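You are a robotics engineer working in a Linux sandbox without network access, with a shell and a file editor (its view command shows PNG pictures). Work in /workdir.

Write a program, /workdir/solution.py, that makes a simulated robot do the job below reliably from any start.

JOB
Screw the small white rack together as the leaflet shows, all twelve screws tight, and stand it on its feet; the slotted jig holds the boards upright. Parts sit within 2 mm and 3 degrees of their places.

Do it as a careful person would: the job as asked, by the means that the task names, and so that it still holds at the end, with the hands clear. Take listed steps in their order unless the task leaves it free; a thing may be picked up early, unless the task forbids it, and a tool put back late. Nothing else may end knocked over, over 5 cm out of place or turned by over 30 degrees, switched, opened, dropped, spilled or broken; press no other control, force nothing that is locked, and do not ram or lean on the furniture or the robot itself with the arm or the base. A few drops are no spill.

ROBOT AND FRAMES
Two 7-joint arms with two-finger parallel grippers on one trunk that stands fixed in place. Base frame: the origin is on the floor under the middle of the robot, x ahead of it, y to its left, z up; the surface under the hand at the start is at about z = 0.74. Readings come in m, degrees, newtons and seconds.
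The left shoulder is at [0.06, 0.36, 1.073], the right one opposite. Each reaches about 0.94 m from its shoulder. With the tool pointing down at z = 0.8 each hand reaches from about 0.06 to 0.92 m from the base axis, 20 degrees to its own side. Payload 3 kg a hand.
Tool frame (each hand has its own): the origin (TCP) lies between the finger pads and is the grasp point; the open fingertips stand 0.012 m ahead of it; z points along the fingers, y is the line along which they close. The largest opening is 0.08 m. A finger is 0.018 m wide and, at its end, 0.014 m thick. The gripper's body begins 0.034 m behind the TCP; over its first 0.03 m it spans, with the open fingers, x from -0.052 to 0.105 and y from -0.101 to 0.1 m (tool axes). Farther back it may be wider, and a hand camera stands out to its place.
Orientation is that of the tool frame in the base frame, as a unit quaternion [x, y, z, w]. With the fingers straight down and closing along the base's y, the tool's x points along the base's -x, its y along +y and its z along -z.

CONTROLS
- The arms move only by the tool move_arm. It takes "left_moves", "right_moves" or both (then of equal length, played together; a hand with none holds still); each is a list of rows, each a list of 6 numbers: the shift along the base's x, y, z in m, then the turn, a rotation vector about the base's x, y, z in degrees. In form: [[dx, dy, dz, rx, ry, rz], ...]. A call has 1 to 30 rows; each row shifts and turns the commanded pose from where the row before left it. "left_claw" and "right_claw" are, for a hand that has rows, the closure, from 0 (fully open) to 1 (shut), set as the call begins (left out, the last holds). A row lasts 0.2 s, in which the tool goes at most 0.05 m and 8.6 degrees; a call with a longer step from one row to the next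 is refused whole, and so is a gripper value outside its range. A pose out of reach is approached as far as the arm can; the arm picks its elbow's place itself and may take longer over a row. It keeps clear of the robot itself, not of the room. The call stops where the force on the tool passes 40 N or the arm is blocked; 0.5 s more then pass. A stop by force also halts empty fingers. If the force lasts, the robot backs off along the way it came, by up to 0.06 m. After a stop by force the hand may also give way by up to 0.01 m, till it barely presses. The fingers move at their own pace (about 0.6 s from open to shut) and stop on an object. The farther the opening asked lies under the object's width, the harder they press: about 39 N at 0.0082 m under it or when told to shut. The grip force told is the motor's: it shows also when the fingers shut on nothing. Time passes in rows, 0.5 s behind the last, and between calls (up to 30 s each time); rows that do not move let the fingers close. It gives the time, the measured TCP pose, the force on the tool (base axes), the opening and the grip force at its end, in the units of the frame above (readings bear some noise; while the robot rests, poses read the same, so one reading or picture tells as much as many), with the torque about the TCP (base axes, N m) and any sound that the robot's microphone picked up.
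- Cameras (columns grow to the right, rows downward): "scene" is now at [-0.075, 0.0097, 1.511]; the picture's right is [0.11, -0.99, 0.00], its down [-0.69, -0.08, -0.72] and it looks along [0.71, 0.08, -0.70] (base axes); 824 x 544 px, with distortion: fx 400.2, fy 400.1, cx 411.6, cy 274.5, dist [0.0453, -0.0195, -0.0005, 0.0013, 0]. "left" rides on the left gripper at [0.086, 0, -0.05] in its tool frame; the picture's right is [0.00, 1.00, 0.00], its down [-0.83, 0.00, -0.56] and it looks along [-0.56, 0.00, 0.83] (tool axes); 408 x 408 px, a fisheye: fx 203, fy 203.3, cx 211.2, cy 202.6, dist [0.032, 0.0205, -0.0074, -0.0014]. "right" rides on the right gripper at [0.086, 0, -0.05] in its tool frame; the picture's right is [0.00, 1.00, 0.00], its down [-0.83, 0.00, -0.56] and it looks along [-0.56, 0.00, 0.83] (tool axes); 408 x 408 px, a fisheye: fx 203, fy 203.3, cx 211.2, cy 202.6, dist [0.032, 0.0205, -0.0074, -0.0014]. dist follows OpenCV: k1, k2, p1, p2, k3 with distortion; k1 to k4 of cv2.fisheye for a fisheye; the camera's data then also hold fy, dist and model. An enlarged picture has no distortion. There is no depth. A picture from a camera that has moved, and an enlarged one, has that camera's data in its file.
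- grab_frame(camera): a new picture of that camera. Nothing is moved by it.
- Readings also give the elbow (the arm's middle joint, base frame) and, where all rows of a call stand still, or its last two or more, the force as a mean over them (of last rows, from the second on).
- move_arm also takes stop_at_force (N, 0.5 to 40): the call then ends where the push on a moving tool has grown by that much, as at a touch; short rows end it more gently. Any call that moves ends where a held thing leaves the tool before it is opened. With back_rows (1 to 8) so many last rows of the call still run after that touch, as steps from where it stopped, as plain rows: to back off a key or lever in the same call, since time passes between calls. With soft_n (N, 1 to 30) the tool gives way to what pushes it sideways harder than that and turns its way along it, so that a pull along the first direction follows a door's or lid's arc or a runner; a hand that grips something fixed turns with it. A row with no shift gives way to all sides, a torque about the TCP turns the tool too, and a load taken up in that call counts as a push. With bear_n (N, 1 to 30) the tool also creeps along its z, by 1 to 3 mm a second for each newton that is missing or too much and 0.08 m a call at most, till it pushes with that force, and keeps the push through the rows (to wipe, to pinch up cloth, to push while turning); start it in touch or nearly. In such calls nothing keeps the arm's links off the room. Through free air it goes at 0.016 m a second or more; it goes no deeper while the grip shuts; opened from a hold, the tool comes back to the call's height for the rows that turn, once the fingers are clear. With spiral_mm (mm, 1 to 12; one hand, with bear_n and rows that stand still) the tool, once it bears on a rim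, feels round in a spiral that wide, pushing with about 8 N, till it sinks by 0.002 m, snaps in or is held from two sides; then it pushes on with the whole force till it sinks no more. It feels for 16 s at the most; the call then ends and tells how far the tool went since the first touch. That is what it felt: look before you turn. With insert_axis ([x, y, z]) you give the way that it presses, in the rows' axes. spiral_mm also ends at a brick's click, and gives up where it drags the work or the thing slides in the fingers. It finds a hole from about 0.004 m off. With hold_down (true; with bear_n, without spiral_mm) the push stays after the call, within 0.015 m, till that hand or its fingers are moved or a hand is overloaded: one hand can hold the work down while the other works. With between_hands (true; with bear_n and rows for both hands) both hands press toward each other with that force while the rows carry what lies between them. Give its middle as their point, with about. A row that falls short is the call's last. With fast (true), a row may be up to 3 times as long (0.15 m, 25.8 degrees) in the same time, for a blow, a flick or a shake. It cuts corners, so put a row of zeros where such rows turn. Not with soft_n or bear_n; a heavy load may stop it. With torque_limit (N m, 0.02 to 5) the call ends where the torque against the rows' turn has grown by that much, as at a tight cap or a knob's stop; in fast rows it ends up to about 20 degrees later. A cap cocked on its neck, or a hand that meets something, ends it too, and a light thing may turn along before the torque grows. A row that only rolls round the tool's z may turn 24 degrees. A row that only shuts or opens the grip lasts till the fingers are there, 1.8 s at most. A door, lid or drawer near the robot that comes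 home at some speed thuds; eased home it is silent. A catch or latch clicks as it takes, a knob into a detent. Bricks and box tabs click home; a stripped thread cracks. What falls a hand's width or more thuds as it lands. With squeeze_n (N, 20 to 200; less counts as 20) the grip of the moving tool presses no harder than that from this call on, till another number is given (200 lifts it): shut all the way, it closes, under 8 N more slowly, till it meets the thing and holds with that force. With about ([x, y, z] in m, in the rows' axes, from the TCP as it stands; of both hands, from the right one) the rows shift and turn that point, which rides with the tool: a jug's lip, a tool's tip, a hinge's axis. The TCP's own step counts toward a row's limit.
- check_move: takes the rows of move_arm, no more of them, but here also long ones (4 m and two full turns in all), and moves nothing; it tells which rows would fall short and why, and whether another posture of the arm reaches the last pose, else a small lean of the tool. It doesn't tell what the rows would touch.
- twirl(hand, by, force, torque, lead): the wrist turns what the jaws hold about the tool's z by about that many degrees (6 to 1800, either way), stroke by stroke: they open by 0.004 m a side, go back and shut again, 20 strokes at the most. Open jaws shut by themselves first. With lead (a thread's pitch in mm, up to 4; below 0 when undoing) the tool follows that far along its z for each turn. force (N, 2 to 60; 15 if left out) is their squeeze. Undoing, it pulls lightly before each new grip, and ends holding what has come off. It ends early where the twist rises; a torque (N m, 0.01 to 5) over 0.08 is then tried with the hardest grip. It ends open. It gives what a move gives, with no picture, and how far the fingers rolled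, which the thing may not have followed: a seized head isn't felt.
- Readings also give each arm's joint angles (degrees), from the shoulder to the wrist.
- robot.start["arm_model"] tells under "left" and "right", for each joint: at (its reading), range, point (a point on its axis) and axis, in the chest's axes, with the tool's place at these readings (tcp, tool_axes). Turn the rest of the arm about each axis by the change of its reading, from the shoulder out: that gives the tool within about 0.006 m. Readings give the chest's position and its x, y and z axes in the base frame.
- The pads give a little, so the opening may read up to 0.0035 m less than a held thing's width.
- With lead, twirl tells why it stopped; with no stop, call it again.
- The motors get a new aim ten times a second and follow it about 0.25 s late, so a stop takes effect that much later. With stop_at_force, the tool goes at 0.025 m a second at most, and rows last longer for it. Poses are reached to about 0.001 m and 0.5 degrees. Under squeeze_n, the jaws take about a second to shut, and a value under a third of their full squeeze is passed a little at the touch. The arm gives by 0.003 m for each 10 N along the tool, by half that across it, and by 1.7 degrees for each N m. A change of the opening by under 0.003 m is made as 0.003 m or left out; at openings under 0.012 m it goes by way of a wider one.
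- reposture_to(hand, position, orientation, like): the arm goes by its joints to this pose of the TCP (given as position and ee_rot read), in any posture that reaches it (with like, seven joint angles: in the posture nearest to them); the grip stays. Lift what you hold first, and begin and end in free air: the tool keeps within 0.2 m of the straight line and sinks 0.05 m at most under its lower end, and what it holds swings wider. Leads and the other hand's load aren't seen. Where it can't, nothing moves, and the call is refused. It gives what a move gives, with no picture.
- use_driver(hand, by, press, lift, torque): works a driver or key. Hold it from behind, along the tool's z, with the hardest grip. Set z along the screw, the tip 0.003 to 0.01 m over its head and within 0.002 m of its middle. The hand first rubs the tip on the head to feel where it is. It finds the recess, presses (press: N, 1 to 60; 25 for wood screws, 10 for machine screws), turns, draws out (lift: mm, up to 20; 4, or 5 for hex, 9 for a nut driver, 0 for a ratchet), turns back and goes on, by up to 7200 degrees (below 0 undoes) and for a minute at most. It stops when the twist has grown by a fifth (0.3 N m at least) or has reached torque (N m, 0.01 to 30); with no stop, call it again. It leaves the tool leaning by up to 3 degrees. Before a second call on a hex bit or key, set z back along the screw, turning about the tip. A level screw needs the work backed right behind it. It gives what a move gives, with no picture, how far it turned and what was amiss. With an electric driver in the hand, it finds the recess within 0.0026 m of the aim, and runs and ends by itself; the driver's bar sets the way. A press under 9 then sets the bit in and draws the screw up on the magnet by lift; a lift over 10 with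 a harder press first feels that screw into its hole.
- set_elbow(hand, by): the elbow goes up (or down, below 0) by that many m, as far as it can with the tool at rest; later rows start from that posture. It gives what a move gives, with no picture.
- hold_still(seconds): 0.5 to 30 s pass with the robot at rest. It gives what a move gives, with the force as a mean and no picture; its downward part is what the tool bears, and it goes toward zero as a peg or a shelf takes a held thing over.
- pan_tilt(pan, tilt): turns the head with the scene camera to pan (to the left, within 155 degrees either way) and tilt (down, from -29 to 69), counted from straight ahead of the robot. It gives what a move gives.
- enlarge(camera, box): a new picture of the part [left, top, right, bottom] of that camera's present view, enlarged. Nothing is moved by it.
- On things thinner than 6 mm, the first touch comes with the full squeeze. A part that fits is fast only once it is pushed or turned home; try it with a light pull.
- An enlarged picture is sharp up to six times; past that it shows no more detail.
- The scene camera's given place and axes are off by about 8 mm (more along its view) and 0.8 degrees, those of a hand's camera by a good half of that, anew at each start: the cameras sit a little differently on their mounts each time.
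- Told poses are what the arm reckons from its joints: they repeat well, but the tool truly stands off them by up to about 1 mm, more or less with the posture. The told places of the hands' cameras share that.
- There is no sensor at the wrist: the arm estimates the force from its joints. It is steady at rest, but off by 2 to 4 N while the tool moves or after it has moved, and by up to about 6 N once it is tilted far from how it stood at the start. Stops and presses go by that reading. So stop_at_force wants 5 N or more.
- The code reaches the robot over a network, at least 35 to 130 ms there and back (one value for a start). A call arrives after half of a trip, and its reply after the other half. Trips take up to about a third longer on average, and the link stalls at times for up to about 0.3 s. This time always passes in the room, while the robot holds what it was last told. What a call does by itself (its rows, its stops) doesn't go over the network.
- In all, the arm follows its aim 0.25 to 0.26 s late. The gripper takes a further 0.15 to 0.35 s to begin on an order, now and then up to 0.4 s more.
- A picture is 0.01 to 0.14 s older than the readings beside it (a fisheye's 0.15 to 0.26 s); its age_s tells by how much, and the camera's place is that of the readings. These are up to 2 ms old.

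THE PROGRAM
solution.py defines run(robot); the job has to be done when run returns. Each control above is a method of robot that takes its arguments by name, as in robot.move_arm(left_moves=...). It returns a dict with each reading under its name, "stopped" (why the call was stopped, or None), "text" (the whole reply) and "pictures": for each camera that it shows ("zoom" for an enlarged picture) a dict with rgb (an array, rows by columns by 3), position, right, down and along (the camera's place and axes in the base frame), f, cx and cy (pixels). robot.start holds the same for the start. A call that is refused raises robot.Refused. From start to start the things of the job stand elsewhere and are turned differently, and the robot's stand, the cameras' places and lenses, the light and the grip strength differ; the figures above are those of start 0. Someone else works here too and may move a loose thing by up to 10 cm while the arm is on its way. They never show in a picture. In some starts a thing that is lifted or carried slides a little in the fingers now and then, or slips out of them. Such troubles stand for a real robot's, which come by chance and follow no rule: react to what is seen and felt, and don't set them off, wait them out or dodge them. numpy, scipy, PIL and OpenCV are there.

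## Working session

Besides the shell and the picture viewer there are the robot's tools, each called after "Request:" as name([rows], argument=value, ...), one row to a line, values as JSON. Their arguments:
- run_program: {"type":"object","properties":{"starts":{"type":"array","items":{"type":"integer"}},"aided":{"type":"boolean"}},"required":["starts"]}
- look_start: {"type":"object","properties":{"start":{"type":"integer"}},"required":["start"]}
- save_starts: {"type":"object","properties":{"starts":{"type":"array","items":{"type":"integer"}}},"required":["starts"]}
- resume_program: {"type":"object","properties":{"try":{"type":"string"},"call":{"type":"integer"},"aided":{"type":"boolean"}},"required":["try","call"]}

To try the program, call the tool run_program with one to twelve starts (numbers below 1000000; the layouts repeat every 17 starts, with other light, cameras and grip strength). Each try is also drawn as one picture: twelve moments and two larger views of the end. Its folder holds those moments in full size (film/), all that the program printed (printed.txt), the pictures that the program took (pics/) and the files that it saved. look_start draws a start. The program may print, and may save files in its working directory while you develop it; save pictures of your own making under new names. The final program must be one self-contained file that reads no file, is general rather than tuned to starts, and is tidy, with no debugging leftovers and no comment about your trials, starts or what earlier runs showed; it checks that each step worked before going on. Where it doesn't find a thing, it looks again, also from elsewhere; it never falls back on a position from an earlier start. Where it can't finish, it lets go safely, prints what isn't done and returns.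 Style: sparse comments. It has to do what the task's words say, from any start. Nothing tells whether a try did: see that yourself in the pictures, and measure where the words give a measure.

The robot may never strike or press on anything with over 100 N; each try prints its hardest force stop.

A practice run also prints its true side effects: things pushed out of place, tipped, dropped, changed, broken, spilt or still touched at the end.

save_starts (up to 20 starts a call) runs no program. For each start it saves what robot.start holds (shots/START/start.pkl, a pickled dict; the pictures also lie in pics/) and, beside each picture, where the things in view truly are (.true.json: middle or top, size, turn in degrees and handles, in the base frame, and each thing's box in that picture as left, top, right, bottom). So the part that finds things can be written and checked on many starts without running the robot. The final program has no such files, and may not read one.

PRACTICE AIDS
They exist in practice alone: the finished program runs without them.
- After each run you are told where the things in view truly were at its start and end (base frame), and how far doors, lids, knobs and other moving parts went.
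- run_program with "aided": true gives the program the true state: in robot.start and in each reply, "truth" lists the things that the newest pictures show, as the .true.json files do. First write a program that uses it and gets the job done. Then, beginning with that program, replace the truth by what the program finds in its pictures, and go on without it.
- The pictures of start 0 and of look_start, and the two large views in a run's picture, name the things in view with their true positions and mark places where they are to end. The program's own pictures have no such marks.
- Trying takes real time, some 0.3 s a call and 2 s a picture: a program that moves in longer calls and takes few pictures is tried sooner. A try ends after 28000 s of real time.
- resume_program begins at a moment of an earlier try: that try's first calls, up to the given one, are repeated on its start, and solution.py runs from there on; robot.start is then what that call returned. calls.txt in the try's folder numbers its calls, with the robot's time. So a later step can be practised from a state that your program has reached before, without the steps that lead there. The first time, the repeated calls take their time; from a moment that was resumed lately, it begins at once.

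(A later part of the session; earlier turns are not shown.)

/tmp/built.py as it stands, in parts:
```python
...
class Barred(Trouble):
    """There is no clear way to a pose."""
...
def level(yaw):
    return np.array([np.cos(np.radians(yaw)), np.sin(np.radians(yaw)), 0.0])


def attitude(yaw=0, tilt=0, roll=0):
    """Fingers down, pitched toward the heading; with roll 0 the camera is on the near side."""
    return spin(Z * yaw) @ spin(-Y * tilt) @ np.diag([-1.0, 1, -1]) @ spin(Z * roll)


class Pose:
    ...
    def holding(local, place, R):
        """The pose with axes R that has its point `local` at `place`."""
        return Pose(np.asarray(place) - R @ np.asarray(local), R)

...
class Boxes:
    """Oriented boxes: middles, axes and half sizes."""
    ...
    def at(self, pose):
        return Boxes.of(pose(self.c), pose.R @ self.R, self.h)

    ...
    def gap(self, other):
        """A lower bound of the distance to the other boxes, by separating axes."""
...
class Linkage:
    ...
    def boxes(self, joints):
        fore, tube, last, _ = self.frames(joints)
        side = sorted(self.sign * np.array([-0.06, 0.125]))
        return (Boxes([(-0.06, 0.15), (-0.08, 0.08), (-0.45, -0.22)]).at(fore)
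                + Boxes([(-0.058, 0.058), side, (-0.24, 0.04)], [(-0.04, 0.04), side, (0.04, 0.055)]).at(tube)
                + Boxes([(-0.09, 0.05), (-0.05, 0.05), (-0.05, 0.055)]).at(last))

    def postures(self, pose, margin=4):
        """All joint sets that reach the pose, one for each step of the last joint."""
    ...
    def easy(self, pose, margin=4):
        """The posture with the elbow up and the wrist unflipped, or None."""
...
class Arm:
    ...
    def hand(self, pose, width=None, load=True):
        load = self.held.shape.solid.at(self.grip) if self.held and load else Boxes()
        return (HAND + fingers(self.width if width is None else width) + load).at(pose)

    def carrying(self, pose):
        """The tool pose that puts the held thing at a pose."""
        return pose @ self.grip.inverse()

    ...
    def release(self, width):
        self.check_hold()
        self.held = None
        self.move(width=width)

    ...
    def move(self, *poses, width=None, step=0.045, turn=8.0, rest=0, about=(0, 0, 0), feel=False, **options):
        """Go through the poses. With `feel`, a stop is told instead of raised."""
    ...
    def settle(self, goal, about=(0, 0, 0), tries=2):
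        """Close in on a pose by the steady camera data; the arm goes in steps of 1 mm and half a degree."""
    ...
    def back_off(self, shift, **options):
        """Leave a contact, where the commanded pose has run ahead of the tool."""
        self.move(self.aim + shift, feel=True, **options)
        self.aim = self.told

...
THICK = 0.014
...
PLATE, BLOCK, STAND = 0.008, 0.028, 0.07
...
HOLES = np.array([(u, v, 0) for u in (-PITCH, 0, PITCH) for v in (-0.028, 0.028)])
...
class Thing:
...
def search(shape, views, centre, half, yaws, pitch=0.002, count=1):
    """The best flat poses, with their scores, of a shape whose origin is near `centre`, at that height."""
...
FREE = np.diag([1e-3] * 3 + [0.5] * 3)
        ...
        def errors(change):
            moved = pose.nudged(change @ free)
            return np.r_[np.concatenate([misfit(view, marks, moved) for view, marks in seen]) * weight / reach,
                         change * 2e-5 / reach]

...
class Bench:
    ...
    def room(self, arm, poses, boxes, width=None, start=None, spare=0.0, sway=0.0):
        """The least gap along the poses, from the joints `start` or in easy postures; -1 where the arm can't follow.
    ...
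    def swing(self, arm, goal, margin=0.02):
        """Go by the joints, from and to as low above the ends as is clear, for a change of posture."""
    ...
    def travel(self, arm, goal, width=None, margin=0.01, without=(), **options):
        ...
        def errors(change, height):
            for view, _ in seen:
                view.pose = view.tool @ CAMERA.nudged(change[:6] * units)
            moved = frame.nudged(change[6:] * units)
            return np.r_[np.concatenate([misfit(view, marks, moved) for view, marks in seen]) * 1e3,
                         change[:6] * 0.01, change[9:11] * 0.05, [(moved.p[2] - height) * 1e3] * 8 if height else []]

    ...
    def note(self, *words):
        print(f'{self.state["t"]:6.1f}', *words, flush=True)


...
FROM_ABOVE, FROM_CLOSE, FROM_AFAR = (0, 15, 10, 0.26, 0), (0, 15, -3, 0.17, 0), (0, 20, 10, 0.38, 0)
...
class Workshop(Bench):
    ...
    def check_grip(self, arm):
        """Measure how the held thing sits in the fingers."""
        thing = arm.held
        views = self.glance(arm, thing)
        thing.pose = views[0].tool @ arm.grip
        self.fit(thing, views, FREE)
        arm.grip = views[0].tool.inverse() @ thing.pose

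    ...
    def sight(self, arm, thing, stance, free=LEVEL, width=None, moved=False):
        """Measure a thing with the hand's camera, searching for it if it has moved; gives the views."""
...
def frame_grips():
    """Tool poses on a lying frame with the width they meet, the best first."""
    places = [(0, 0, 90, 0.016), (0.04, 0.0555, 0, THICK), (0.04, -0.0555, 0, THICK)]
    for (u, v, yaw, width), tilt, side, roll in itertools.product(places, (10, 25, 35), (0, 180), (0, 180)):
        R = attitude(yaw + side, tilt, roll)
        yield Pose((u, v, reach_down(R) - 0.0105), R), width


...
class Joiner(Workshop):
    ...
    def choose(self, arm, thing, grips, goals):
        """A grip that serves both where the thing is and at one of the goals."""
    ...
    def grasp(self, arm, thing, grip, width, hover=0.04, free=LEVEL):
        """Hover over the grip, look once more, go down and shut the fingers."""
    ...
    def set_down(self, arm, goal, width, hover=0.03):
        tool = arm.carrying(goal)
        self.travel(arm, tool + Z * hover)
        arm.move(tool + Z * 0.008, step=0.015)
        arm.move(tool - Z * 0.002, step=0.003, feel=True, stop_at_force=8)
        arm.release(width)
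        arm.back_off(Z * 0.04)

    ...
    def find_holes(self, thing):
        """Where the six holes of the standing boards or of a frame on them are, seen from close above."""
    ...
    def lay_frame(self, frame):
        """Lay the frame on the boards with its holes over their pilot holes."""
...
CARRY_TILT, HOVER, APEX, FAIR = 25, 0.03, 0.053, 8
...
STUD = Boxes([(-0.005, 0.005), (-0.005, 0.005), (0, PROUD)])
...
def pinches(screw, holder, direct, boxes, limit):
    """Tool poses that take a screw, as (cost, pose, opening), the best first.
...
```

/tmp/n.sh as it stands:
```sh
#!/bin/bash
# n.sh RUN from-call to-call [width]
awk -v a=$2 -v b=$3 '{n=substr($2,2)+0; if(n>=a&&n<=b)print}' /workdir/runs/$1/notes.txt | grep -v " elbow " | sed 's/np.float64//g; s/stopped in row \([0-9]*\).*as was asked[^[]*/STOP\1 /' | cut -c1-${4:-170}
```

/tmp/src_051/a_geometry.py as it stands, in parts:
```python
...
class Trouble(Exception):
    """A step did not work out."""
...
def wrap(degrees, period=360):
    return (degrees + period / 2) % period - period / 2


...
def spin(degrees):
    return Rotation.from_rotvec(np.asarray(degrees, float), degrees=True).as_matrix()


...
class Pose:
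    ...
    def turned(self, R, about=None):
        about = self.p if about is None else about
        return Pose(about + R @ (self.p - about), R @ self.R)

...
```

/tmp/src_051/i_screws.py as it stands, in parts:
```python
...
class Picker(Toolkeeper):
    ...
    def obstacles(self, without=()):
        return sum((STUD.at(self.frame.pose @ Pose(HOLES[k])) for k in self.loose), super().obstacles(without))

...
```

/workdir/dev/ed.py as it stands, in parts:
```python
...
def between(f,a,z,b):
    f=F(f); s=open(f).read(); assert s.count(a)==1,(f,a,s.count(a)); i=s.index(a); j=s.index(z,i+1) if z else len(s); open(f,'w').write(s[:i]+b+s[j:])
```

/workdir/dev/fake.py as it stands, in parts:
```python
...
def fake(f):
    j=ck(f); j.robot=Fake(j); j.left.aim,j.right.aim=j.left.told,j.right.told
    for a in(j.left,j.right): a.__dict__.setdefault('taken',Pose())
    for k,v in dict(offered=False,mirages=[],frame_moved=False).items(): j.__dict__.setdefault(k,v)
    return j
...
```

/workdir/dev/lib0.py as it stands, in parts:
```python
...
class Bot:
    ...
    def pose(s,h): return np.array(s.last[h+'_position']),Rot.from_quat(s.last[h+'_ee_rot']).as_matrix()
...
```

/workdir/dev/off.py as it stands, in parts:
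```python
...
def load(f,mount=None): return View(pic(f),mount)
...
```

```bash
cd /workdir; cat /tmp/e2.py; python3 - <<'E'
import pickle,numpy as np
L=pickle.load(open('runs/051_start75/log.pkl','rb'))
last=None
for l in L:
    if l['tag']!='s11': continue
    S=sorted((tuple(t['centre']),t.get('tilt'),t.get('yaw')) for t in l['truth'] or [] if 'screw' in t['name'] and 'holder' not in t['name'] and 'driver' not in t['name'] and 'size' in t and t['centre'][2]<0.9 and not(abs(t['centre'][2]-0.755)<0.002 and t['centre'][1]>-0.15 and t['centre'][0]<0.67))
    if S!=last and l['n']>1100 and S: print(l['n'],S)
    last=S if S else last
print([(t['centre'],t['yaw']) for t in L[-1]['truth'] if 'holder' in t['name'] and 'size' in t])
E
tail -12 runs/051_start75/printed.txt | cut -c1-250
```

```text
exec(open('/workdir/dev/off.py').read())
run=glob.glob('/workdir/runs/'+sys.argv[1])[0]
L=pickle.load(open(f'{run}/log.pkl','rb'))
for n in map(int,sys.argv[2].split(',')):
    for l in L:
        if l['n']==n: print(n,l['cam'],[(t['centre'],t['tilt']) for t in l['truth'] if t['name']=='black screw' and 'size' in t and (t['centre'][2]>float(sys.argv[3]))])
1105 [((0.681, 0.023, 0.755), 180, 84.0), ((0.767, -0.284, 0.77), 86, -68.0)]
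1122 [((0.681, 0.023, 0.755), 180, 84.0)]
1135 [((0.681, 0.023, 0.755), 180, 84.0), ((0.84, -0.376, 0.751), 86, -166.0)]
1137 [((0.681, 0.023, 0.755), 180, 84.0)]
1152 [((0.681, 0.023, 0.755), 180, 84.0), ((0.829, -0.388, 0.75), 82, 160.0)]
1155 [((0.681, 0.023, 0.755), 180, 84.0)]
1158 [((0.681, 0.023, 0.755), 180, 84.0), ((0.829, -0.388, 0.75), 82, 160.0)]
1159 [((0.681, 0.023, 0.755), 180, 84.0)]
1160 [((0.681, 0.023, 0.755), 180, 84.0), ((0.829, -0.388, 0.75), 82, 160.0)]
1161 [((0.681, 0.023, 0.755), 180, 84.0)]
1164 [((0.681, 0.023, 0.755), 180, 84.0), ((0.734, -0.392, 0.743), 86, -92.0), ((0.829, -0.388, 0.75), 82, 160.0)]
1165 [((0.681, 0.023, 0.755), 180, 84.0)]
1166 [((0.681, 0.023, 0.755), 180, 84.0), ((0.829, -0.388, 0.75), 82, 160.0)]
1167 [((0.681, 0.023, 0.755), 180, 84.0)]
1170 [((0.681, 0.023, 0.755), 180, 84.0), ((0.734, -0.392, 0.743), 86, -92.0), ((0.829, -0.388, 0.75), 82, 160.0)]
1171 [((0.681, 0.023, 0.755), 180, 84.0)]
1172 [((0.681, 0.023, 0.755), 180, 84.0), ((0.829, -0.388, 0.75), 82, 160.0)]
1173 [((0.681, 0.023, 0.755), 180, 84.0)]
1185 [((0.681, 0.023, 0.755), 180, 84.0), ((0.829, -0.388, 0.75), 82, 160.0)]
1186 [((0.681, 0.023, 0.755), 180, 84.0)]
1203 [((0.681, 0.023, 0.755), 180, 84.0), ((0.829, -0.388, 0.75), 82, 160.0)]
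1204 [((0.681, 0.023, 0.755), 180, 84.0)]
1205 [((0.681, 0.023, 0.755), 180, 84.0), ((0.829, -0.388, 0.75), 82, 160.0)]
1206 [((0.681, 0.023, 0.755), 180, 84.0)]
1209 [((0.681, 0.023, 0.755), 180, 84.0), ((0.829, -0.388, 0.75), 82, 160.0)]
1210 [((0.681, 0.023, 0.755), 180, 84.0)]
1211 [((0.681, 0.023, 0.755), 180, 84.0), ((0.829, -0.388, 0.75), 82, 160.0)]
1212 [((0.681, 0.023, 0.755), 180, 84.0)]
1215 [((0.681, 0.023, 0.755), 180, 84.0), ((0.734, -0.392, 0.743), 86, -92.0), ((0.829, -0.388, 0.75), 82, 160.0)]
1216 [((0.681, 0.023, 0.755), 180, 84.0)]
1217 [((0.681, 0.023, 0.755), 180, 84.0), ((0.829, -0.388, 0.75), 82, 160.0)]
1218 [((0.681, 0.023, 0.755), 180, 84.0), ((0.734, -0.392, 0.743), 86, -92.0), ((0.829, -0.388, 0.75), 82, 160.0)]
1222 [((0.681, 0.023, 0.755), 180, 84.0)]
1223 [((0.681, 0.023, 0.755), 180, 84.0), ((0.829, -0.388, 0.75), 82, 160.0)]
1224 [((0.681, 0.023, 0.755), 180, 84.0)]
1236 [((0.681, 0.023, 0.755), 180, 84.0), ((0.829, -0.388, 0.75), 82, 160.0)]
1237 [((0.681, 0.023, 0.755), 180, 84.0)]
1246 [((0.681, 0.023, 0.755), 180, 84.0), ((0.829, -0.388, 0.75), 82, 160.0)]
1260 [((0.681, 0.023, 0.755), 180, 84.0), ((0.765, -0.286, 0.77), 86, -92.0)]
1276 [((0.681, 0.023, 0.755), 180, 84.0)]
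1287 [((0.681, 0.023, 0.755), 180, 84.0), ((0.734, -0.392, 0.743), 86, -92.0)]
1292 [((0.681, 0.023, 0.755), 180, 84.0)]
1309 [((0.681, 0.023, 0.755), 180, 84.0), ((0.734, -0.392, 0.743), 86, -92.0)]
1310 [((0.681, 0.023, 0.755), 180, 84.0)]
1312 [((0.681, 0.023, 0.755), 180, 84.0), ((0.734, -0.392, 0.743), 86, -92.0)]
1316 [((0.681, 0.023, 0.755), 180, 84.0)]
1348 [((0.681, 0.023, 0.755), 180, 84.0), ((0.748, -0.389, 0.743), 86, -94.0)]
1349 [((0.681, 0.023, 0.755), 180, 84.0)]
1353 [((0.681, 0.023, 0.755), 180, 84.0), ((0.748, -0.389, 0.743), 86, -94.0)]
1354 [((0.681, 0.023, 0.755), 180, 84.0)]
1355 [((0.681, 0.023, 0.755), 180, 84.0), ((0.748, -0.389, 0.743), 86, -94.0)]
1356 [((0.681, 0.023, 0.755), 180, 84.0)]
1396 [((0.681, 0.023, 0.755), 180, 84.0), ((0.748, -0.389, 0.743), 86, -94.0)]
1397 [((0.681, 0.023, 0.755), 180, 84.0)]
1399 [((0.681, 0.023, 0.755), 180, 84.0), ((0.748, -0.389, 0.743), 86, -94.0)]
1402 [((0.681, 0.023, 0.755), 180, 84.0)]
1403 [((0.681, 0.023, 0.755), 180, 84.0), ((0.748, -0.389, 0.743), 86, -94.0)]
1404 [((0.681, 0.023, 0.755), 180, 84.0)]
1429 [((0.681, 0.023, 0.755), 180, 84.0), ((0.748, -0.389, 0.743), 86, -94.0)]
1440 [((0.681, 0.023, 0.755), 180, 84.0)]
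[]
Traceback (most recent call last):
  File "solution.py", line 2588, in go
    j.persist(step,tries=tries)
    ~~~~~~~~~^^^^^^^^^^^^^^^^^^
  File "solution.py", line 1165, in persist
    return step(*arguments)
  File "solution.py", line 2360, in screw_frame
    self.persist(self.set_screw, index, tries=8)
    ~~~~~~~~~~~~^^^^^^^^^^^^^^^^^^^^^^^^^^^^^^^^
  File "solution.py", line 1168, in persist
    raise Failure(trouble) from None
<run_path>.Failure: no screw is within reach
```

```bash
cd /workdir; cat > /tmp/p1.py <<'E'
import glob,re,sys,numpy as np,collections
rows=[]
for f in sorted(sum((glob.glob(f'/workdir/runs/{a}_*/notes.txt') for a in sys.argv[1:]),[])):
    N=[l.replace('np.float64','') for l in open(f) if ' elbow ' not in l]
    for i,l in enumerate(N):
        m=re.search(r'#(\d+) pinch (\[\[.*\]\]) (-?\d+)',l)
        if not m: continue
        c=re.search(r'cost (\w+) ([\d.]+) \[(.*)\]',N[i-1])
        if not c: continue
        h,t=map(np.array,eval(m[2])); d=t-h
        skew=np.degrees(np.arctan2(abs(d[1]),abs(d[0])))
        out,w,spot='?',None,None
        for k in N[i+1:i+9]:
            if ' spot ' in k and spot is None: spot=float(k.split()[3])
            if ' width ' in k: w=float(k.split()[-1])
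            if 'trying again' in k: out=re.sub(r'.*#\d+ |; trying again','',k).strip()[:28]; break
            if ' laid' in k or 'pivoted' in k or ' hole ' in k: out='ok'; break
        rows.append((f.split('/')[-2],int(m[1]),c[1]=='True',float(c[2]),skew,w,spot,out,np.array(c[3].split(),float),h,t))
import pickle; pickle.dump(rows,open('/tmp/pinches.pkl','wb'))
def show(name,R):
    print(name,len(R),dict(collections.Counter(r[7] for r in R)))
show('direct',[r for r in rows if r[2]])
for a,b in((0,15),(15,30),(30,45),(45,60),(60,75),(75,91)): show(f'skew {a}-{b}',[r for r in rows if not r[2] and a<=r[4]<b])
for a,b in((0,2),(2,4),(4,6),(6,8),(8,12),(12,30)): show(f'cost {a}-{b}',[r for r in rows if not r[2] and a<=r[3]<b])
show('unseen',[r for r in rows if r[6]==0.7])
print('widths under 2.3:',sorted((round(r[5]*1e3,1),r[7][:6]) for r in rows if r[5] is not None and 0.0005<r[5]<0.0023))
E
python3 /tmp/p1.py 049 050 051
```

```text
direct 335 {'ok': 298, 'the screw has rolled': 25, '?': 7, 'the screw is not where it wa': 2, 'the screw slipped from the r': 3}
skew 0-15 145 {'ok': 125, 'the screw has rolled': 13, 'the screw is not where it wa': 3, 'there is no room for the scr': 3, 'the fingers missed the screw': 1}
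skew 15-30 49 {'ok': 45, 'the fingers missed the screw': 2, 'the screw has rolled': 1, 'the screw slipped from the r': 1}
skew 30-45 57 {'ok': 50, 'the fingers missed the screw': 2, 'the screw has rolled': 1, '?': 1, 'the screw is not where it wa': 2, 'stopped in row 5 (right hand': 1}
skew 45-60 58 {'ok': 48, 'the screw has rolled': 2, 'the fingers missed the screw': 7, 'the right arm fell short by ': 1}
skew 60-75 43 {'ok': 18, 'the screw is not where it wa': 1, 'the fingers missed the screw': 21, 'the screw has rolled': 2, 'the screw slipped from the r': 1}
skew 75-91 44 {'the fingers missed the screw': 12, 'ok': 20, 'the screw slipped from the r': 1, 'the screw is not where it wa': 8, '?': 1, 'the screw has rolled': 1, 'stopped in row 5 (right hand': 1}
cost 0-2 114 {'ok': 100, 'the screw has rolled': 9, 'there is no room for the scr': 3, 'the fingers missed the screw': 1, 'the screw is not where it wa': 1}
cost 2-4 103 {'ok': 90, 'the screw has rolled': 6, 'the fingers missed the screw': 3, '?': 1, 'the screw is not where it wa': 1, 'the screw slipped from the r': 1, 'stopped in row 5 (right hand': 1}
cost 4-6 92 {'ok': 72, 'the fingers missed the screw': 13, 'the screw is not where it wa': 3, 'the screw has rolled': 2, 'the screw slipped from the r': 1, 'the right arm fell short by ': 1}
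cost 6-8 49 {'ok': 32, 'the fingers missed the screw': 14, 'the screw is not where it wa': 1, 'the screw has rolled': 2}
cost 8-12 24 {'the screw is not where it wa': 5, 'the fingers missed the screw': 7, 'ok': 10, 'the screw slipped from the r': 1, 'stopped in row 5 (right hand': 1}
cost 12-30 14 {'the screw is not where it wa': 3, 'the fingers missed the screw': 7, '?': 1, 'the screw has rolled': 1, 'ok': 2}
unseen 49 {'ok': 31, 'the fingers missed the screw': 17, '?': 1}
widths under 2.3: [(0.7, 'the fi'), (0.7, 'the sc'), (0.8, 'the sc'), (1.1, 'the fi')]
```

```bash
cd /workdir; /tmp/n.sh 051_start69 296 316 130 | grep -v -E "edges|holes"; for s in 69 70 74; do grep -B3 -E "force|N " runs/051_start$s/notes.txt | grep -v elbow | grep -B2 "trying again" | cut -c1-200 | head -8; grep -i "hardest" runs/051_start$s/printed.txt | cut -c1-200; done
```

```text
 408.3 #298 screws 12 [((0.043), (-0.122), (0.005), 119, (1.0)), ((-0.119), (-0.036), (0.032), 6, (1.0)), ((0.036), (-0.055), (0.0
 408.3 #298 cost False 0.0 [-0.209  0.195  0.005]
 408.3 #298 pinch [[1.0, -0.0, 7.0], [-29.0, 0.0, 9.0]] 92
 440.5 #300 spot 0.63 [6.0327 3.9549 0.    ] -9
 440.5 #300 the screw has rolled; trying again
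 440.5 #300 cost False 0.0 [-0.202  0.198  0.005]
 440.5 #300 pinch [[1.0, 0.0, 7.0], [-29.0, -1.0, 9.0]] 84
 443.9 #303 spot 0.66 [-3.7057  4.8551  0.    ] -1
 443.9 #303 the screw has rolled; trying again
 443.9 #303 cost False 0.0 [-0.206  0.203  0.005]
 443.9 #303 pinch [[1.0, 0.0, 7.0], [-29.0, -1.0, 9.0]] 84
 447.4 #306 spot 0.63 [-3.3876  4.4738  0.    ] 0
 447.4 #306 the screw has rolled; trying again
 447.4 #306 cost False 0.0 [-0.209  0.208  0.005]
 447.4 #306 pinch [[1.0, 0.0, 7.0], [-29.0, -1.0, 9.0]] 84
 450.7 #309 spot 0.63 [-2.8491  3.6839  0.    ] 0
 450.7 #309 the screw has rolled; trying again
 450.7 #309 cost False 0.0 [-0.212  0.212  0.005]
 450.7 #309 pinch [[1.0, 0.0, 7.0], [-29.0, -1.0, 9.0]] 84
 454.2 #312 spot 0.68 [-2.624   2.6386  0.    ] 0
 459.1 #316 down [-0.5656  0.0738 -4.9881]
```

```bash
cd /workdir; cat dev/rec.py dev/full.sh; ls dev; cat src/h_tool.py; sed -n 1,30p src/a_geometry.py
```

```text
import pickle,time,io,sys,types,base64,zlib,traceback
np.set_printoptions(precision=4,suppress=True,linewidth=170)
class Recorder:
    """dev only: keeps pictures, with tags, and truth"""
    def __init__(s,robot,n=0): s.r=robot; s.start=robot.start; s.Refused=robot.Refused; s.log=[]; s.tag=''; s.truth=[]; s.n=n; s.job=None
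    def __getattr__(s,name):
        def f(**k):
            s.n+=1
            r=getattr(s.r,name)(**k)
            if 'truth' in r: s.truth=r['truth']
            s.last=r
            if name=='enlarge' and s.job is not None:
                j=s.job; s.log.append(dict(tag=s.tag,cam=k['camera'],n=s.n,truth=r.get('truth'),t=j.state['t'],
                    mount=(j.scene_fix if k['camera']=='scene' else getattr(j,k['camera']).mount).__dict__,
                    things=[(t.shape.name,t.pose.p,t.pose.R) for t in j.things],width={a.side:a.width for a in(j.left,j.right)}))
            return r
        return f
def _named():
    d={k:v for k,v in globals().items() if isinstance(v,(type,Shape)) and not k.startswith('_') and (isinstance(v,Shape) or v.__module__==Pose.__module__)}
    d.update({'FRAMES0':FRAMES[0],'FRAMES1':FRAMES[1]}); return d
class _P(pickle.Pickler):
    def persistent_id(s,o):
        if isinstance(o,Recorder): return 'rec'
        return s.ids.get(id(o))
def checkpoint(job,name):
    f=io.BytesIO(); p=_P(f,2); p.ids={id(v):k for k,v in _named().items()}
    state,lens=job.state,job.lens
    job.state={k:v for k,v in state.items() if k!='pictures'}
    job.lens={c:{k:(v.shape if k=='rgb' else v) for k,v in l.items()} for c,l in lens.items()}
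    p.dump((job.robot.n,job)); job.state,job.lens=state,lens
    open(f'ck_{name}.pkl','wb').write(f.getvalue()); job.note('CK',name); savelog(job)
def savelog(job): pickle.dump(job.robot.log,open('log.pkl','wb'))
def restore(robot,data):
    rec=Recorder(robot); d=_named()
    class U(pickle.Unpickler):
        def persistent_load(s,k): return rec if k=='rec' else d[k]
    rec.n,job=U(io.BytesIO(data)).load(); rec.job=job
    for l in job.lens.values(): l['rgb']=np.zeros(l['rgb'],np.uint8)
    return job
def fresh(robot,cls):
    rec=Recorder(robot); rec.job=cls(rec); return rec.job
def tru(job,word):
    for t in job.robot.truth:
        if word in t['name'] and 'size' in t: print('   T',t['name'],t['centre'],t['yaw'],t['tilt'])
def guarded(job,f):
    try: f()
    except Exception: traceback.print_exc(limit=-4,file=sys.stdout)
    savelog(job)
def trn(job,word,near,r=0.03):
    for t in job.robot.truth:
        if word in t['name'] and 'size' in t and np.linalg.norm(np.array(t['centre'])-near)<r: print('   T',t['name'],t['centre'],'tilt',t['tilt'])
def _note(self,*words):
    with open('notes.txt','a') as f: print(f'{self.state["t"]:6.1f} #{self.robot.n}',*words,file=f)
Bench.note=_note
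#!/bin/bash
# full.sh [ck first-step [last-step]] : dev build that runs the steps with checkpoints
cd /workdir
dev/b.sh $1 <<EOT
def run(robot):
    j=restore(robot,CK) if 'CK' in globals() else fresh(robot,Builder)
    def go():
        steps=j.steps()
        for k in range(${2:-0},${3:-14}):
            name,step,tries=steps[k]; j.robot.tag=f's{k}'; j.note('STEP',k,name,'cpu',round(time.process_time()),'wall',time.strftime('%H:%M:%S'))
            j.persist(step,tries=tries)
            checkpoint(j,k+1)
        print('DONE')
    guarded(j,go)
EOT
b.sh
bench0.py
e.sh
ed.py
fake.py
full.sh
kin0.py
layouts.py
lib0.py
mont.py
more0.py
off.py
old_i.py
r.sh
rec.py
show.py
view0.py
x.sh


# ---------------------------------------------------------------- the electric driver

DRIVER_GRIP = Pose((0, 0, 0.198), attitude(0, 35))
PAST_DRIVER = (0, 35, -20, 0.38, 0)


def driver_turn(view, seat, pitch=0.0005):
    """How far the driver is turned from its seat, by the cross on its top and its red way bar; 0 if they don't show."""
    plan = view.plan(grid(seat @ Pose(Z * 0.22), 0.022, pitch))[..., 0]
    spots = np.dstack(np.mgrid[-18:19, -18:19][::-1]) * pitch

    def match(turn):
        near, far = np.sort(abs(spots @ spin(Z * turn)[:2, :2])).transpose(2, 0, 1)
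        cross = np.float32(np.clip((0.0012 - near) / pitch, 0, 1) * (far < 0.006))
        return cv2.matchTemplate(-plan, cross, cv2.TM_CCOEFF_NORMED).max()

    def redness(turn):
        bar = seat.turned(spin(Z * turn)) @ Pose((-0.029, 0, 0.106))
        red, green, blue = view.sample(view.project(grid(bar, 0.005, 0.001))).T
        return np.percentile(red - green - 2 * abs(green - blue), 80)

    square = max(range(-44, 46, 2), key=match)
    if match(square) < 0.65:
        return 0
    return next((turn for turn in square + np.array([0, 90, -90]) if redness(turn) > 0.3), square)


class Toolkeeper(Joiner):
    """Takes the electric driver, aims it and puts it back."""

    def check_holder(self):
        """Measure the holder; gives the driver's seat in it."""
        self.sight(self.right, self.holder, PAST_DRIVER, FLAT)
        self.hand_driver.pose = self.holder.pose
        return self.holder.pose @ Pose(DRIVER_HOLE)

    def grip_driver(self):
        arm, goal = self.right, self.driver.pose @ DRIVER_GRIP
        self.travel(arm, goal - goal.R[:, 2] * 0.06, width=0.066)
        arm.move(goal, step=0.01, stop_at_force=10)
        arm.settle(goal, tries=1)
        arm.take(self.driver, 0.042)

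    def leave_driver(self):
        self.right.release(0.066)
        self.right.back_off(-self.right.aim.R[:, 2] * 0.06, step=0.015)

    def square_driver(self):
        """Turn the driver back where it has spun in its stand; its handle is square, so any two faces serve."""
        arm, driver = self.right, self.driver
        for _ in range(4):
            driver.pose = seat = self.check_holder()
            turn = driver_turn(arm.look(driver.corners(0.02)), seat)
            self.note('driver turn', turn)
            if abs(turn) < 5:
                return
            start = (abs(turn) + 30) % 90 - 30
            driver.pose, end = (seat.turned(spin(Z * np.sign(turn) * angle)) for angle in (start, max(start - abs(turn), -45)))
            self.grip_driver()
            arm.move(arm.carrying(end), turn=5, feel=True, stop_at_force=15)
            self.leave_driver()

    def take_driver(self):
        arm = self.right
        if arm.held is not self.driver:
            self.square_driver()
            self.grip_driver()
        if (rise := self.table + STAND + 0.013 - self.bit()[2]) > 0.002:
            arm.move(arm.aim + Z * rise, step=0.008, stop_at_force=20)

    def return_driver(self):
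        arm = self.right
        self.take_driver()
        seat = arm.carrying(self.check_holder())
        self.travel(arm, seat + Z * (STAND + 0.004), margin=0.005, rest=2)
        arm.settle(seat + Z * (STAND - PLATE + 0.003), arm.grip.p)
        self.note('down', arm.move(seat - Z * 0.004, step=0.004, feel=True, stop_at_force=8), (arm.told.p - seat.p) * 1e3, arm.force)
        if arm.told.p[2] > seat.p[2] + 0.01:
            arm.move(rest=3, bear_n=7, spiral_mm=4, **DOWN)
            self.note('spiral', (arm.told.p - seat.p) * 1e3)
        if arm.told.p[2] > seat.p[2] + 0.01:
            arm.back_off(Z * (seat.p[2] + STAND + 0.01 - arm.told.p[2]), step=0.008)
            raise Trouble('the driver does not go into its stand')
        self.leave_driver()

    def bit(self):
        return self.right.told(self.right.grip.p)

    def aim_bit(self, place):
        arm = self.right
        arm.settle(Pose.holding(arm.grip.p, place, arm.aim.R), arm.grip.p)

    def upright_over(self, place, height, clear):
        """The tool pose that holds the upright thing with its origin so high over a place, turned to be in reach."""
        arm, boxes = self.right, self.obstacles() + self.left.body()
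        bearing = heading(place - arm.links.shoulder)
        for yaw in bearing + np.array([-15, -5, -25, 5, -35, 15]):
            pose = arm.carrying(Pose.flat(*(place + Z * height), yaw))
            if (self.room(arm, [pose + level(bearing) * 0.008], Boxes()) > 0
                    and arm.hand(pose - Z * clear, load=False).gap(boxes) > 0.004):
                return pose
        raise Trouble('the place is out of reach')
"""Assemble the desk rack: boards into the jig, frames on top, twelve screws, then stand it up."""
import contextlib
import itertools

import cv2
import numpy as np
from scipy.optimize import least_squares
from scipy.spatial.transform import Rotation

X, Y, Z = np.eye(3)


class Trouble(Exception):
    """A step did not work out."""


class Bump(Trouble):
    """A move was stopped or fell short."""


class Barred(Trouble):
    """There is no clear way to a pose."""


class Lost(Trouble):
    """The held thing left the fingers."""


class Failure(Exception):
    """A step that the job needs has failed for good."""
```

```bash
cd /workdir; cat > /tmp/d1.py <<'E'
import glob,re,sys,numpy as np
P=[];T=[]
num=lambda s:[float(x) for x in re.findall(r'-?\d+\.?\d*(?:e-?\d+)?',s)]
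for f in sorted(sum((glob.glob(f'/workdir/runs/{a}_*/notes.txt') for a in sys.argv[1:]),[])):
    N=[l.replace('np.float64','') for l in open(f) if ' elbow ' not in l]
    run=f.split('/')[-2]; cur=[]
    for i,l in enumerate(N):
        if ' pressed ' in l: v=num(l.split('pressed')[1]); P.append((round(v[2],1),run,l.split()[1]))
        if ' run ' in l: cur.append(num(l.split(' run ')[1]))
        elif cur:
            c=np.array(cur); cur=[]
            nxt=' '.join(N[i:i+2]); T.append((round(abs(c[:,-1]).max(),2),round(c[-1,-1],2),round(c[-1,0],1),len(c),run,l.split()[1],'FAIL' if 'home' in nxt else ''))
print(len(P),'pressed; heights',np.histogram([p[0] for p in P],[-5,2,4,6,8,9,10,11,12,14,20])[0]); print([p for p in P if p[0]<7.5])
print(len(T),np.histogram([t[0] for t in T],[0,0.2,0.3,0.4,0.5,0.6,0.8,1,2])[0])
for t in sorted(T)[:22]: print(t)
print([t for t in T if t[-1] and t[0]>0.45])
E
python3 /tmp/d1.py 049 050 051; grep -h " rack " runs/05[01]_*/notes.txt | grep -v STEP | awk '{print $4+0,$6,$7,$8,$9,$10}' | sed 's/[][]//g' | head -0
```

```text
37 pressed; heights [ 3  0  0  0  4  8  2  1 19  0]
[(0.1, '051_start73', '#1034'), (-2.7, '051_start76', '#1295'), (-0.1, '051_start76', '#1349')]
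241 [10  9 15 31 30 82 57  7]
(np.float64(0.03), np.float64(-0.03), np.float64(-2.9), 1, '051_start70', '#1147', '')
(np.float64(0.07), np.float64(-0.07), np.float64(-0.9), 1, '049_start54', '#726', 'FAIL')
(np.float64(0.08), np.float64(0.08), np.float64(9.2), 2, '051_start74', '#1475', 'FAIL')
(np.float64(0.08), np.float64(0.08), np.float64(10.1), 1, '051_start73', '#2066', '')
(np.float64(0.1), np.float64(0.1), np.float64(-1.2), 1, '051_start76', '#1358', 'FAIL')
(np.float64(0.15), np.float64(-0.15), np.float64(9.8), 1, '050_start58', '#665', 'FAIL')
(np.float64(0.15), np.float64(0.15), np.float64(-3.0), 1, '051_start76', '#1304', '')
(np.float64(0.16), np.float64(0.16), np.float64(9.5), 1, '049_start56', '#1167', 'FAIL')
(np.float64(0.16), np.float64(0.16), np.float64(9.8), 1, '051_start73', '#1941', 'FAIL')
(np.float64(0.17), np.float64(0.17), np.float64(-3.3), 1, '050_start60', '#1221', '')
(np.float64(0.2), np.float64(0.2), np.float64(9.7), 1, '051_start73', '#2002', 'FAIL')
(np.float64(0.22), np.float64(0.22), np.float64(-0.2), 1, '051_start73', '#1043', 'FAIL')
(np.float64(0.22), np.float64(0.22), np.float64(9.4), 1, '051_start73', '#1977', 'FAIL')
(np.float64(0.24), np.float64(0.22), np.float64(-3.9), 2, '049_start61', '#589', '')
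(np.float64(0.24), np.float64(0.24), np.float64(-2.8), 1, '051_start76', '#1382', '')
(np.float64(0.25), np.float64(0.25), np.float64(-2.6), 1, '049_start66', '#716', 'FAIL')
(np.float64(0.27), np.float64(0.27), np.float64(-2.8), 1, '051_start77', '#1098', '')
(np.float64(0.29), np.float64(0.29), np.float64(-3.2), 2, '049_start54', '#1353', '')
(np.float64(0.29), np.float64(0.29), np.float64(9.9), 1, '051_start73', '#1919', 'FAIL')
(np.float64(0.31), np.float64(0.31), np.float64(-5.2), 1, '049_start66', '#757', 'FAIL')
(np.float64(0.32), np.float64(0.32), np.float64(-4.1), 1, '049_start66', '#732', 'FAIL')
(np.float64(0.32), np.float64(0.32), np.float64(-2.4), 1, '050_start55', '#853', '')
[]
```

```bash
cd /workdir; cat > /tmp/g3.py <<'E'
exec(open('/workdir/dev/fake.py').read())
for s in (76,70,73,69):
  for c in (8,11):
    f=f'/workdir/runs/051_start{s}/ck_{c}.pkl'
    if not os.path.exists(f): continue
    j=fake(f); arm=j.right; holder=j.holder.pose; head=np.array([0,0,0.008]); j.loose=list(range(6))
    rack=j.frame.solid+j.shelves.solid+sum((STUD.at(j.frame.pose@Pose(HOLES[k])) for k in range(6)),Boxes())
    out=[]
    for x, y, turn in ((-0.1375, 0, 0), (-0.1375, -0.045, 0), (-0.0925, -0.09, 90)):
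        edge, yaw = holder([x, y, BLOCK]), holder.yaw + turn
        path = [Pose.holding(head, edge - level(yaw) * back + Z * up, attitude(yaw, tilt)) for back, up, tilt in (
                (0.032, 0.008, -33), (0.022, 0.01, -33), (0.014, 0.017, -33), (0.002, 0.021, -33), (0.002,0.021,0),(0.002, 0.021, CARRY_TILT))]
        g=[];w=[]
        for p in path:
            q=arm.links.easy(p)
            if q is None: g.append(-1); w.append(-1); continue
            g.append(arm.links.boxes(q).gap(rack))
            Q=arm.links.postures(p); Q=Q[(abs(Q-q).max(1)<30)]
            w.append(min(arm.links.boxes(k).gap(rack) for k in Q[::4]))
        out.append(f'{min(g)*1e3:.0f}/{min(w)*1e3:.0f}')
    for y in (0.012,-0.019,-0.05,-0.078):
        p=Pose.holding(head,holder([-0.079,y,BLOCK+0.004]),attitude(holder.yaw,0)); q=arm.links.easy(p)
        Q=arm.links.postures(p); Q=Q[(abs(Q-q).max(1)<30)]
        out.append(f'L{y} {arm.links.boxes(q).gap(rack)*1e3:.0f}/{min(arm.links.boxes(k).gap(rack) for k in Q[::4])*1e3:.0f}')
    print(s,c,holder.p.round(3),j.frame.pose.p.round(3),out)
E
python3 /tmp/g3.py
```

```text
76 8 [ 0.73  -0.3    0.738] [ 0.618 -0.01   0.932] ['35/18', '75/48', '57/33', 'L0.012 27/-5', 'L-0.019 52/21', 'L-0.05 81/41', 'L-0.078 105/59']
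76 11 [ 0.73  -0.3    0.738] [0.613 0.009 0.938] ['12/-3', '53/32', '36/15', 'L0.012 5/-21', 'L-0.019 32/-1', 'L-0.05 59/25', 'L-0.078 83/36']
70 8 [ 0.78  -0.2    0.739] [0.671 0.094 0.932] ['46/31', '81/70', '57/31', 'L0.012 40/21', 'L-0.019 68/44', 'L-0.05 89/71', 'L-0.078 115/91']
70 11 [ 0.78  -0.2    0.739] [0.666 0.113 0.938] ['23/10', '61/47', '35/16', 'L0.012 21/-1', 'L-0.019 39/22', 'L-0.05 68/48', 'L-0.078 94/69']
73 8 [ 0.779 -0.246  0.739] [0.665 0.053 0.932] ['45/31', '83/66', '56/30', 'L0.012 37/12', 'L-0.019 66/39', 'L-0.05 92/63', 'L-0.078 119/82']
73 11 [ 0.778 -0.245  0.739] [0.666 0.071 0.938] ['24/10', '63/45', '37/15', 'L0.012 19/-7', 'L-0.019 40/18', 'L-0.05 69/42', 'L-0.078 96/64']
69 8 [ 0.727 -0.309  0.74 ] [ 0.628 -0.002  0.933] ['50/32', '94/68', '78/35', 'L0.012 43/14', 'L-0.019 70/37', 'L-0.05 99/59', 'L-0.078 122/76']
69 11 [ 0.726 -0.309  0.74 ] [0.613 0.017 0.939] ['31/16', '71/45', '60/34', 'L0.012 23/-8', 'L-0.019 48/18', 'L-0.05 78/35', 'L-0.078 101/52']
```

```bash
cd /workdir; cat > /tmp/ed1.py <<'E'
exec(open('/workdir/dev/ed.py').read())
# closed-loop frame laying
between('h_p','    def lay_frame(self, frame):',"        self.frame, self.loose, self.tight = frame, [], []",'''    def lay_frame(self, frame):
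        """Lay the frame on the boards with its holes over their pilot holes."""
        arm, shelves = self.left, self.shelves
        if arm.held:
            self.set_down(arm, self.pile, arm.width + 0.014)
        if frame.pose.p[2] < shelves.pose.p[2]:
            self.pilots, self.pile = self.find_holes(shelves), None
        aim = goal = shelves.pose + Z * THICK
        grip, width, _ = self.choose(arm, frame, frame_grips(), [goal])
        self.sight(arm, frame, FROM_ABOVE, FREE)
        self.pile, errors = self.pile or frame.pose, []
        for allowed in (0.0011, 0.0011, 0.0013, 0.0016, 0.002):
            self.grasp(arm, frame, grip, width, free=FREE)
            if frame.pose.p[2] > shelves.pose.p[2]:
                arm.move(arm.aim + Z * 0.004, step=0.004, rest=2)
            else:
                arm.move(arm.aim + Z * 0.03, step=0.015)
                self.travel(arm, arm.carrying(aim) + Z * 0.02, rest=2)
            self.check_grip(arm)
            arm.move(arm.carrying(aim) + Z * 0.003, step=0.008, rest=2)
            arm.settle(arm.carrying(aim) + Z * 0.003, arm.grip.p, 3)
            arm.move(arm.aim - Z * 0.003, step=0.002, rest=1)
            arm.release(width + 0.012)
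            arm.back_off(Z * 0.03, step=0.01)
            frame.pose = goal
            self.misses = (self.pilots - self.find_holes(frame)) * [1, 1, 0]
            miss = np.linalg.norm((goal(HOLES) - frame.pose(HOLES))[:, :2], axis=1).max()
            self.note('misses', round(miss * 1e3, 1), self.misses[:, :2].ravel() * 1e3)
            if miss < allowed:
                self.frame, self.loose, self.tight = frame, [], []
                return
            # The arm's small errors depend on its posture and come again, so the next aim makes up for them.
            errors.append([*(frame.pose.p - aim.p)[:2], wrap(frame.pose.yaw - aim.yaw)])
            x, y, turn = np.median(errors, 0)
            aim = goal.turned(spin(-Z * turn)) - np.array([x, y, 0])
        raise Trouble('the frame does not come to lie over the pilot holes')
''')
E
cat dev/ed.py; sed -n 30,110p src/a_geometry.py
```

```text
import glob
def F(f): return glob.glob(f'/workdir/src/{f}*.py')[0]
def sub(f,a,b):
    f=F(f); s=open(f).read(); assert s.count(a)==1,(f,a[:60],s.count(a)); open(f,'w').write(s.replace(a,b))
def between(f,a,z,b):
    f=F(f); s=open(f).read(); assert s.count(a)==1,(f,a,s.count(a)); i=s.index(a); j=s.index(z,i+1) if z else len(s); open(f,'w').write(s[:i]+b+s[j:])
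    """A step that the job needs has failed for good."""


# ---------------------------------------------------------------- geometry

def unit(v):
    v = np.asarray(v, float)
    return v / np.linalg.norm(v, axis=-1, keepdims=True)


def wrap(degrees, period=360):
    return (degrees + period / 2) % period - period / 2


def whole_steps(values, step):
    return np.round(values / step - 0.05 * np.sign(values)) * step


def spin(degrees):
    return Rotation.from_rotvec(np.asarray(degrees, float), degrees=True).as_matrix()


def spin_of(matrix):
    return Rotation.from_matrix(matrix).as_rotvec(degrees=True)


def spin_between(a, b):
    axis = np.cross(unit(a), unit(b))
    sine = np.linalg.norm(axis)
    return spin(axis / max(sine, 1e-12) * np.degrees(np.arctan2(sine, unit(a) @ unit(b))))


def heading(v):
    return np.degrees(np.arctan2(v[1], v[0]))


def level(yaw):
    return np.array([np.cos(np.radians(yaw)), np.sin(np.radians(yaw)), 0.0])


def attitude(yaw=0, tilt=0, roll=0):
    """Fingers down, pitched toward the heading; with roll 0 the camera is on the near side."""
    return spin(Z * yaw) @ spin(-Y * tilt) @ np.diag([-1.0, 1, -1]) @ spin(Z * roll)


class Pose:
    def __init__(self, p=(0, 0, 0), R=None):
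        self.p = np.array(p, float)
        self.R = np.eye(3) if R is None else np.array(R, float)

    @staticmethod
    def flat(x, y, z, yaw):
        return Pose((x, y, z), spin(Z * yaw))

    @staticmethod
    def holding(local, place, R):
        """The pose with axes R that has its point `local` at `place`."""
        return Pose(np.asarray(place) - R @ np.asarray(local), R)

    def __call__(self, points):
        return self.p + np.asarray(points, float) @ self.R.T

    def __matmul__(self, other):
        return Pose(self(other.p), self.R @ other.R)

    def __add__(self, shift):
        return Pose(self.p + shift, self.R)

    def __sub__(self, shift):
        return Pose(self.p - shift, self.R)

    @property
    def yaw(self):
        return heading(self.R[:, 0])

    def local(self, points):
        return (np.asarray(points, float) - self.p) @ self.R

    def inverse(self):
        return Pose(-self.p @ self.R, self.R.T)
```

```bash
cd /workdir; sed -i 's|,"        self.frame, self.loose, self.tight = frame, \[\], \[\]",|,None,|' /tmp/ed1.py; cat >> /tmp/ed1.py <<'E'
# refusals, routes
sub('f_',"raise Trouble(f'{name} was refused: {refusal}') from None","raise Barred(f'{name} was refused: {refusal}') from None")
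sub('f_','''        for roomy, back, z in itertools.product((0.022, margin), (0, 0.08, 0.16),
                                                [0, *np.arange(self.table + 0.04, 1.25, 0.025)]):''',
'''        for (roomy, sway), back, z in itertools.product(((0.022, 0.015), (0.022, 0), (margin, 0)), (0, 0.08, 0.16),
                                                        [0, *np.arange(self.table + 0.04, 1.25, 0.025)]):''')
sub('f_',"            if self.room(arm, across, boxes, width, spare=np.clip(margin + 0.3 * far, margin, max(roomy, margin))) >= 0:",
"""            spare = np.clip(margin + 0.3 * far, margin, max(roomy, margin))
            if self.room(arm, across, boxes, width, spare=spare, sway=sway) >= 0:""")
sub('i_s','''    def pinch(self, screw, pose, opening):''','''    def reach(self, goal, **options):
        """Travel with the right hand. The arm drifts in posture on its way, so it goes to a tight place by its joints."""
        arm = self.right
        joints = arm.links.easy(goal)
        if joints is not None and arm.links.boxes(joints).gap(self.obstacles()) < 0.04:
            with contextlib.suppress(Barred):
                self.swing(arm, goal)
                return arm.move(goal, **{name: options[name] for name in options.keys() - {'margin'}})
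        self.travel(arm, goal, **options)

    def pinch(self, screw, pose, opening):''')
E
python3 /tmp/ed1.py; grep -n "self.travel" src/i_screws.py
```

```text
210:        self.travel(arm, goal, **options)
219:        self.travel(arm, pose + up * HOVER, width=opening, margin=0.003, rest=2)
284:            self.travel(arm, pose + Z * 0.04, margin=0.005)
294:        self.travel(arm, pose + Z * 0.025, margin=0.005)
364:                self.travel(arm, path[0] + Z * 0.03, margin=0.003)
421:        self.travel(arm, path[0] + Z * 0.025, margin=0.004)
466:                    self.travel(arm, pose, OPEN, 0.015, rest=2)
518:        self.travel(arm, self.upright_over(hole, SCREW_LENGTH + 0.02, 0.033), margin=0.005)
```

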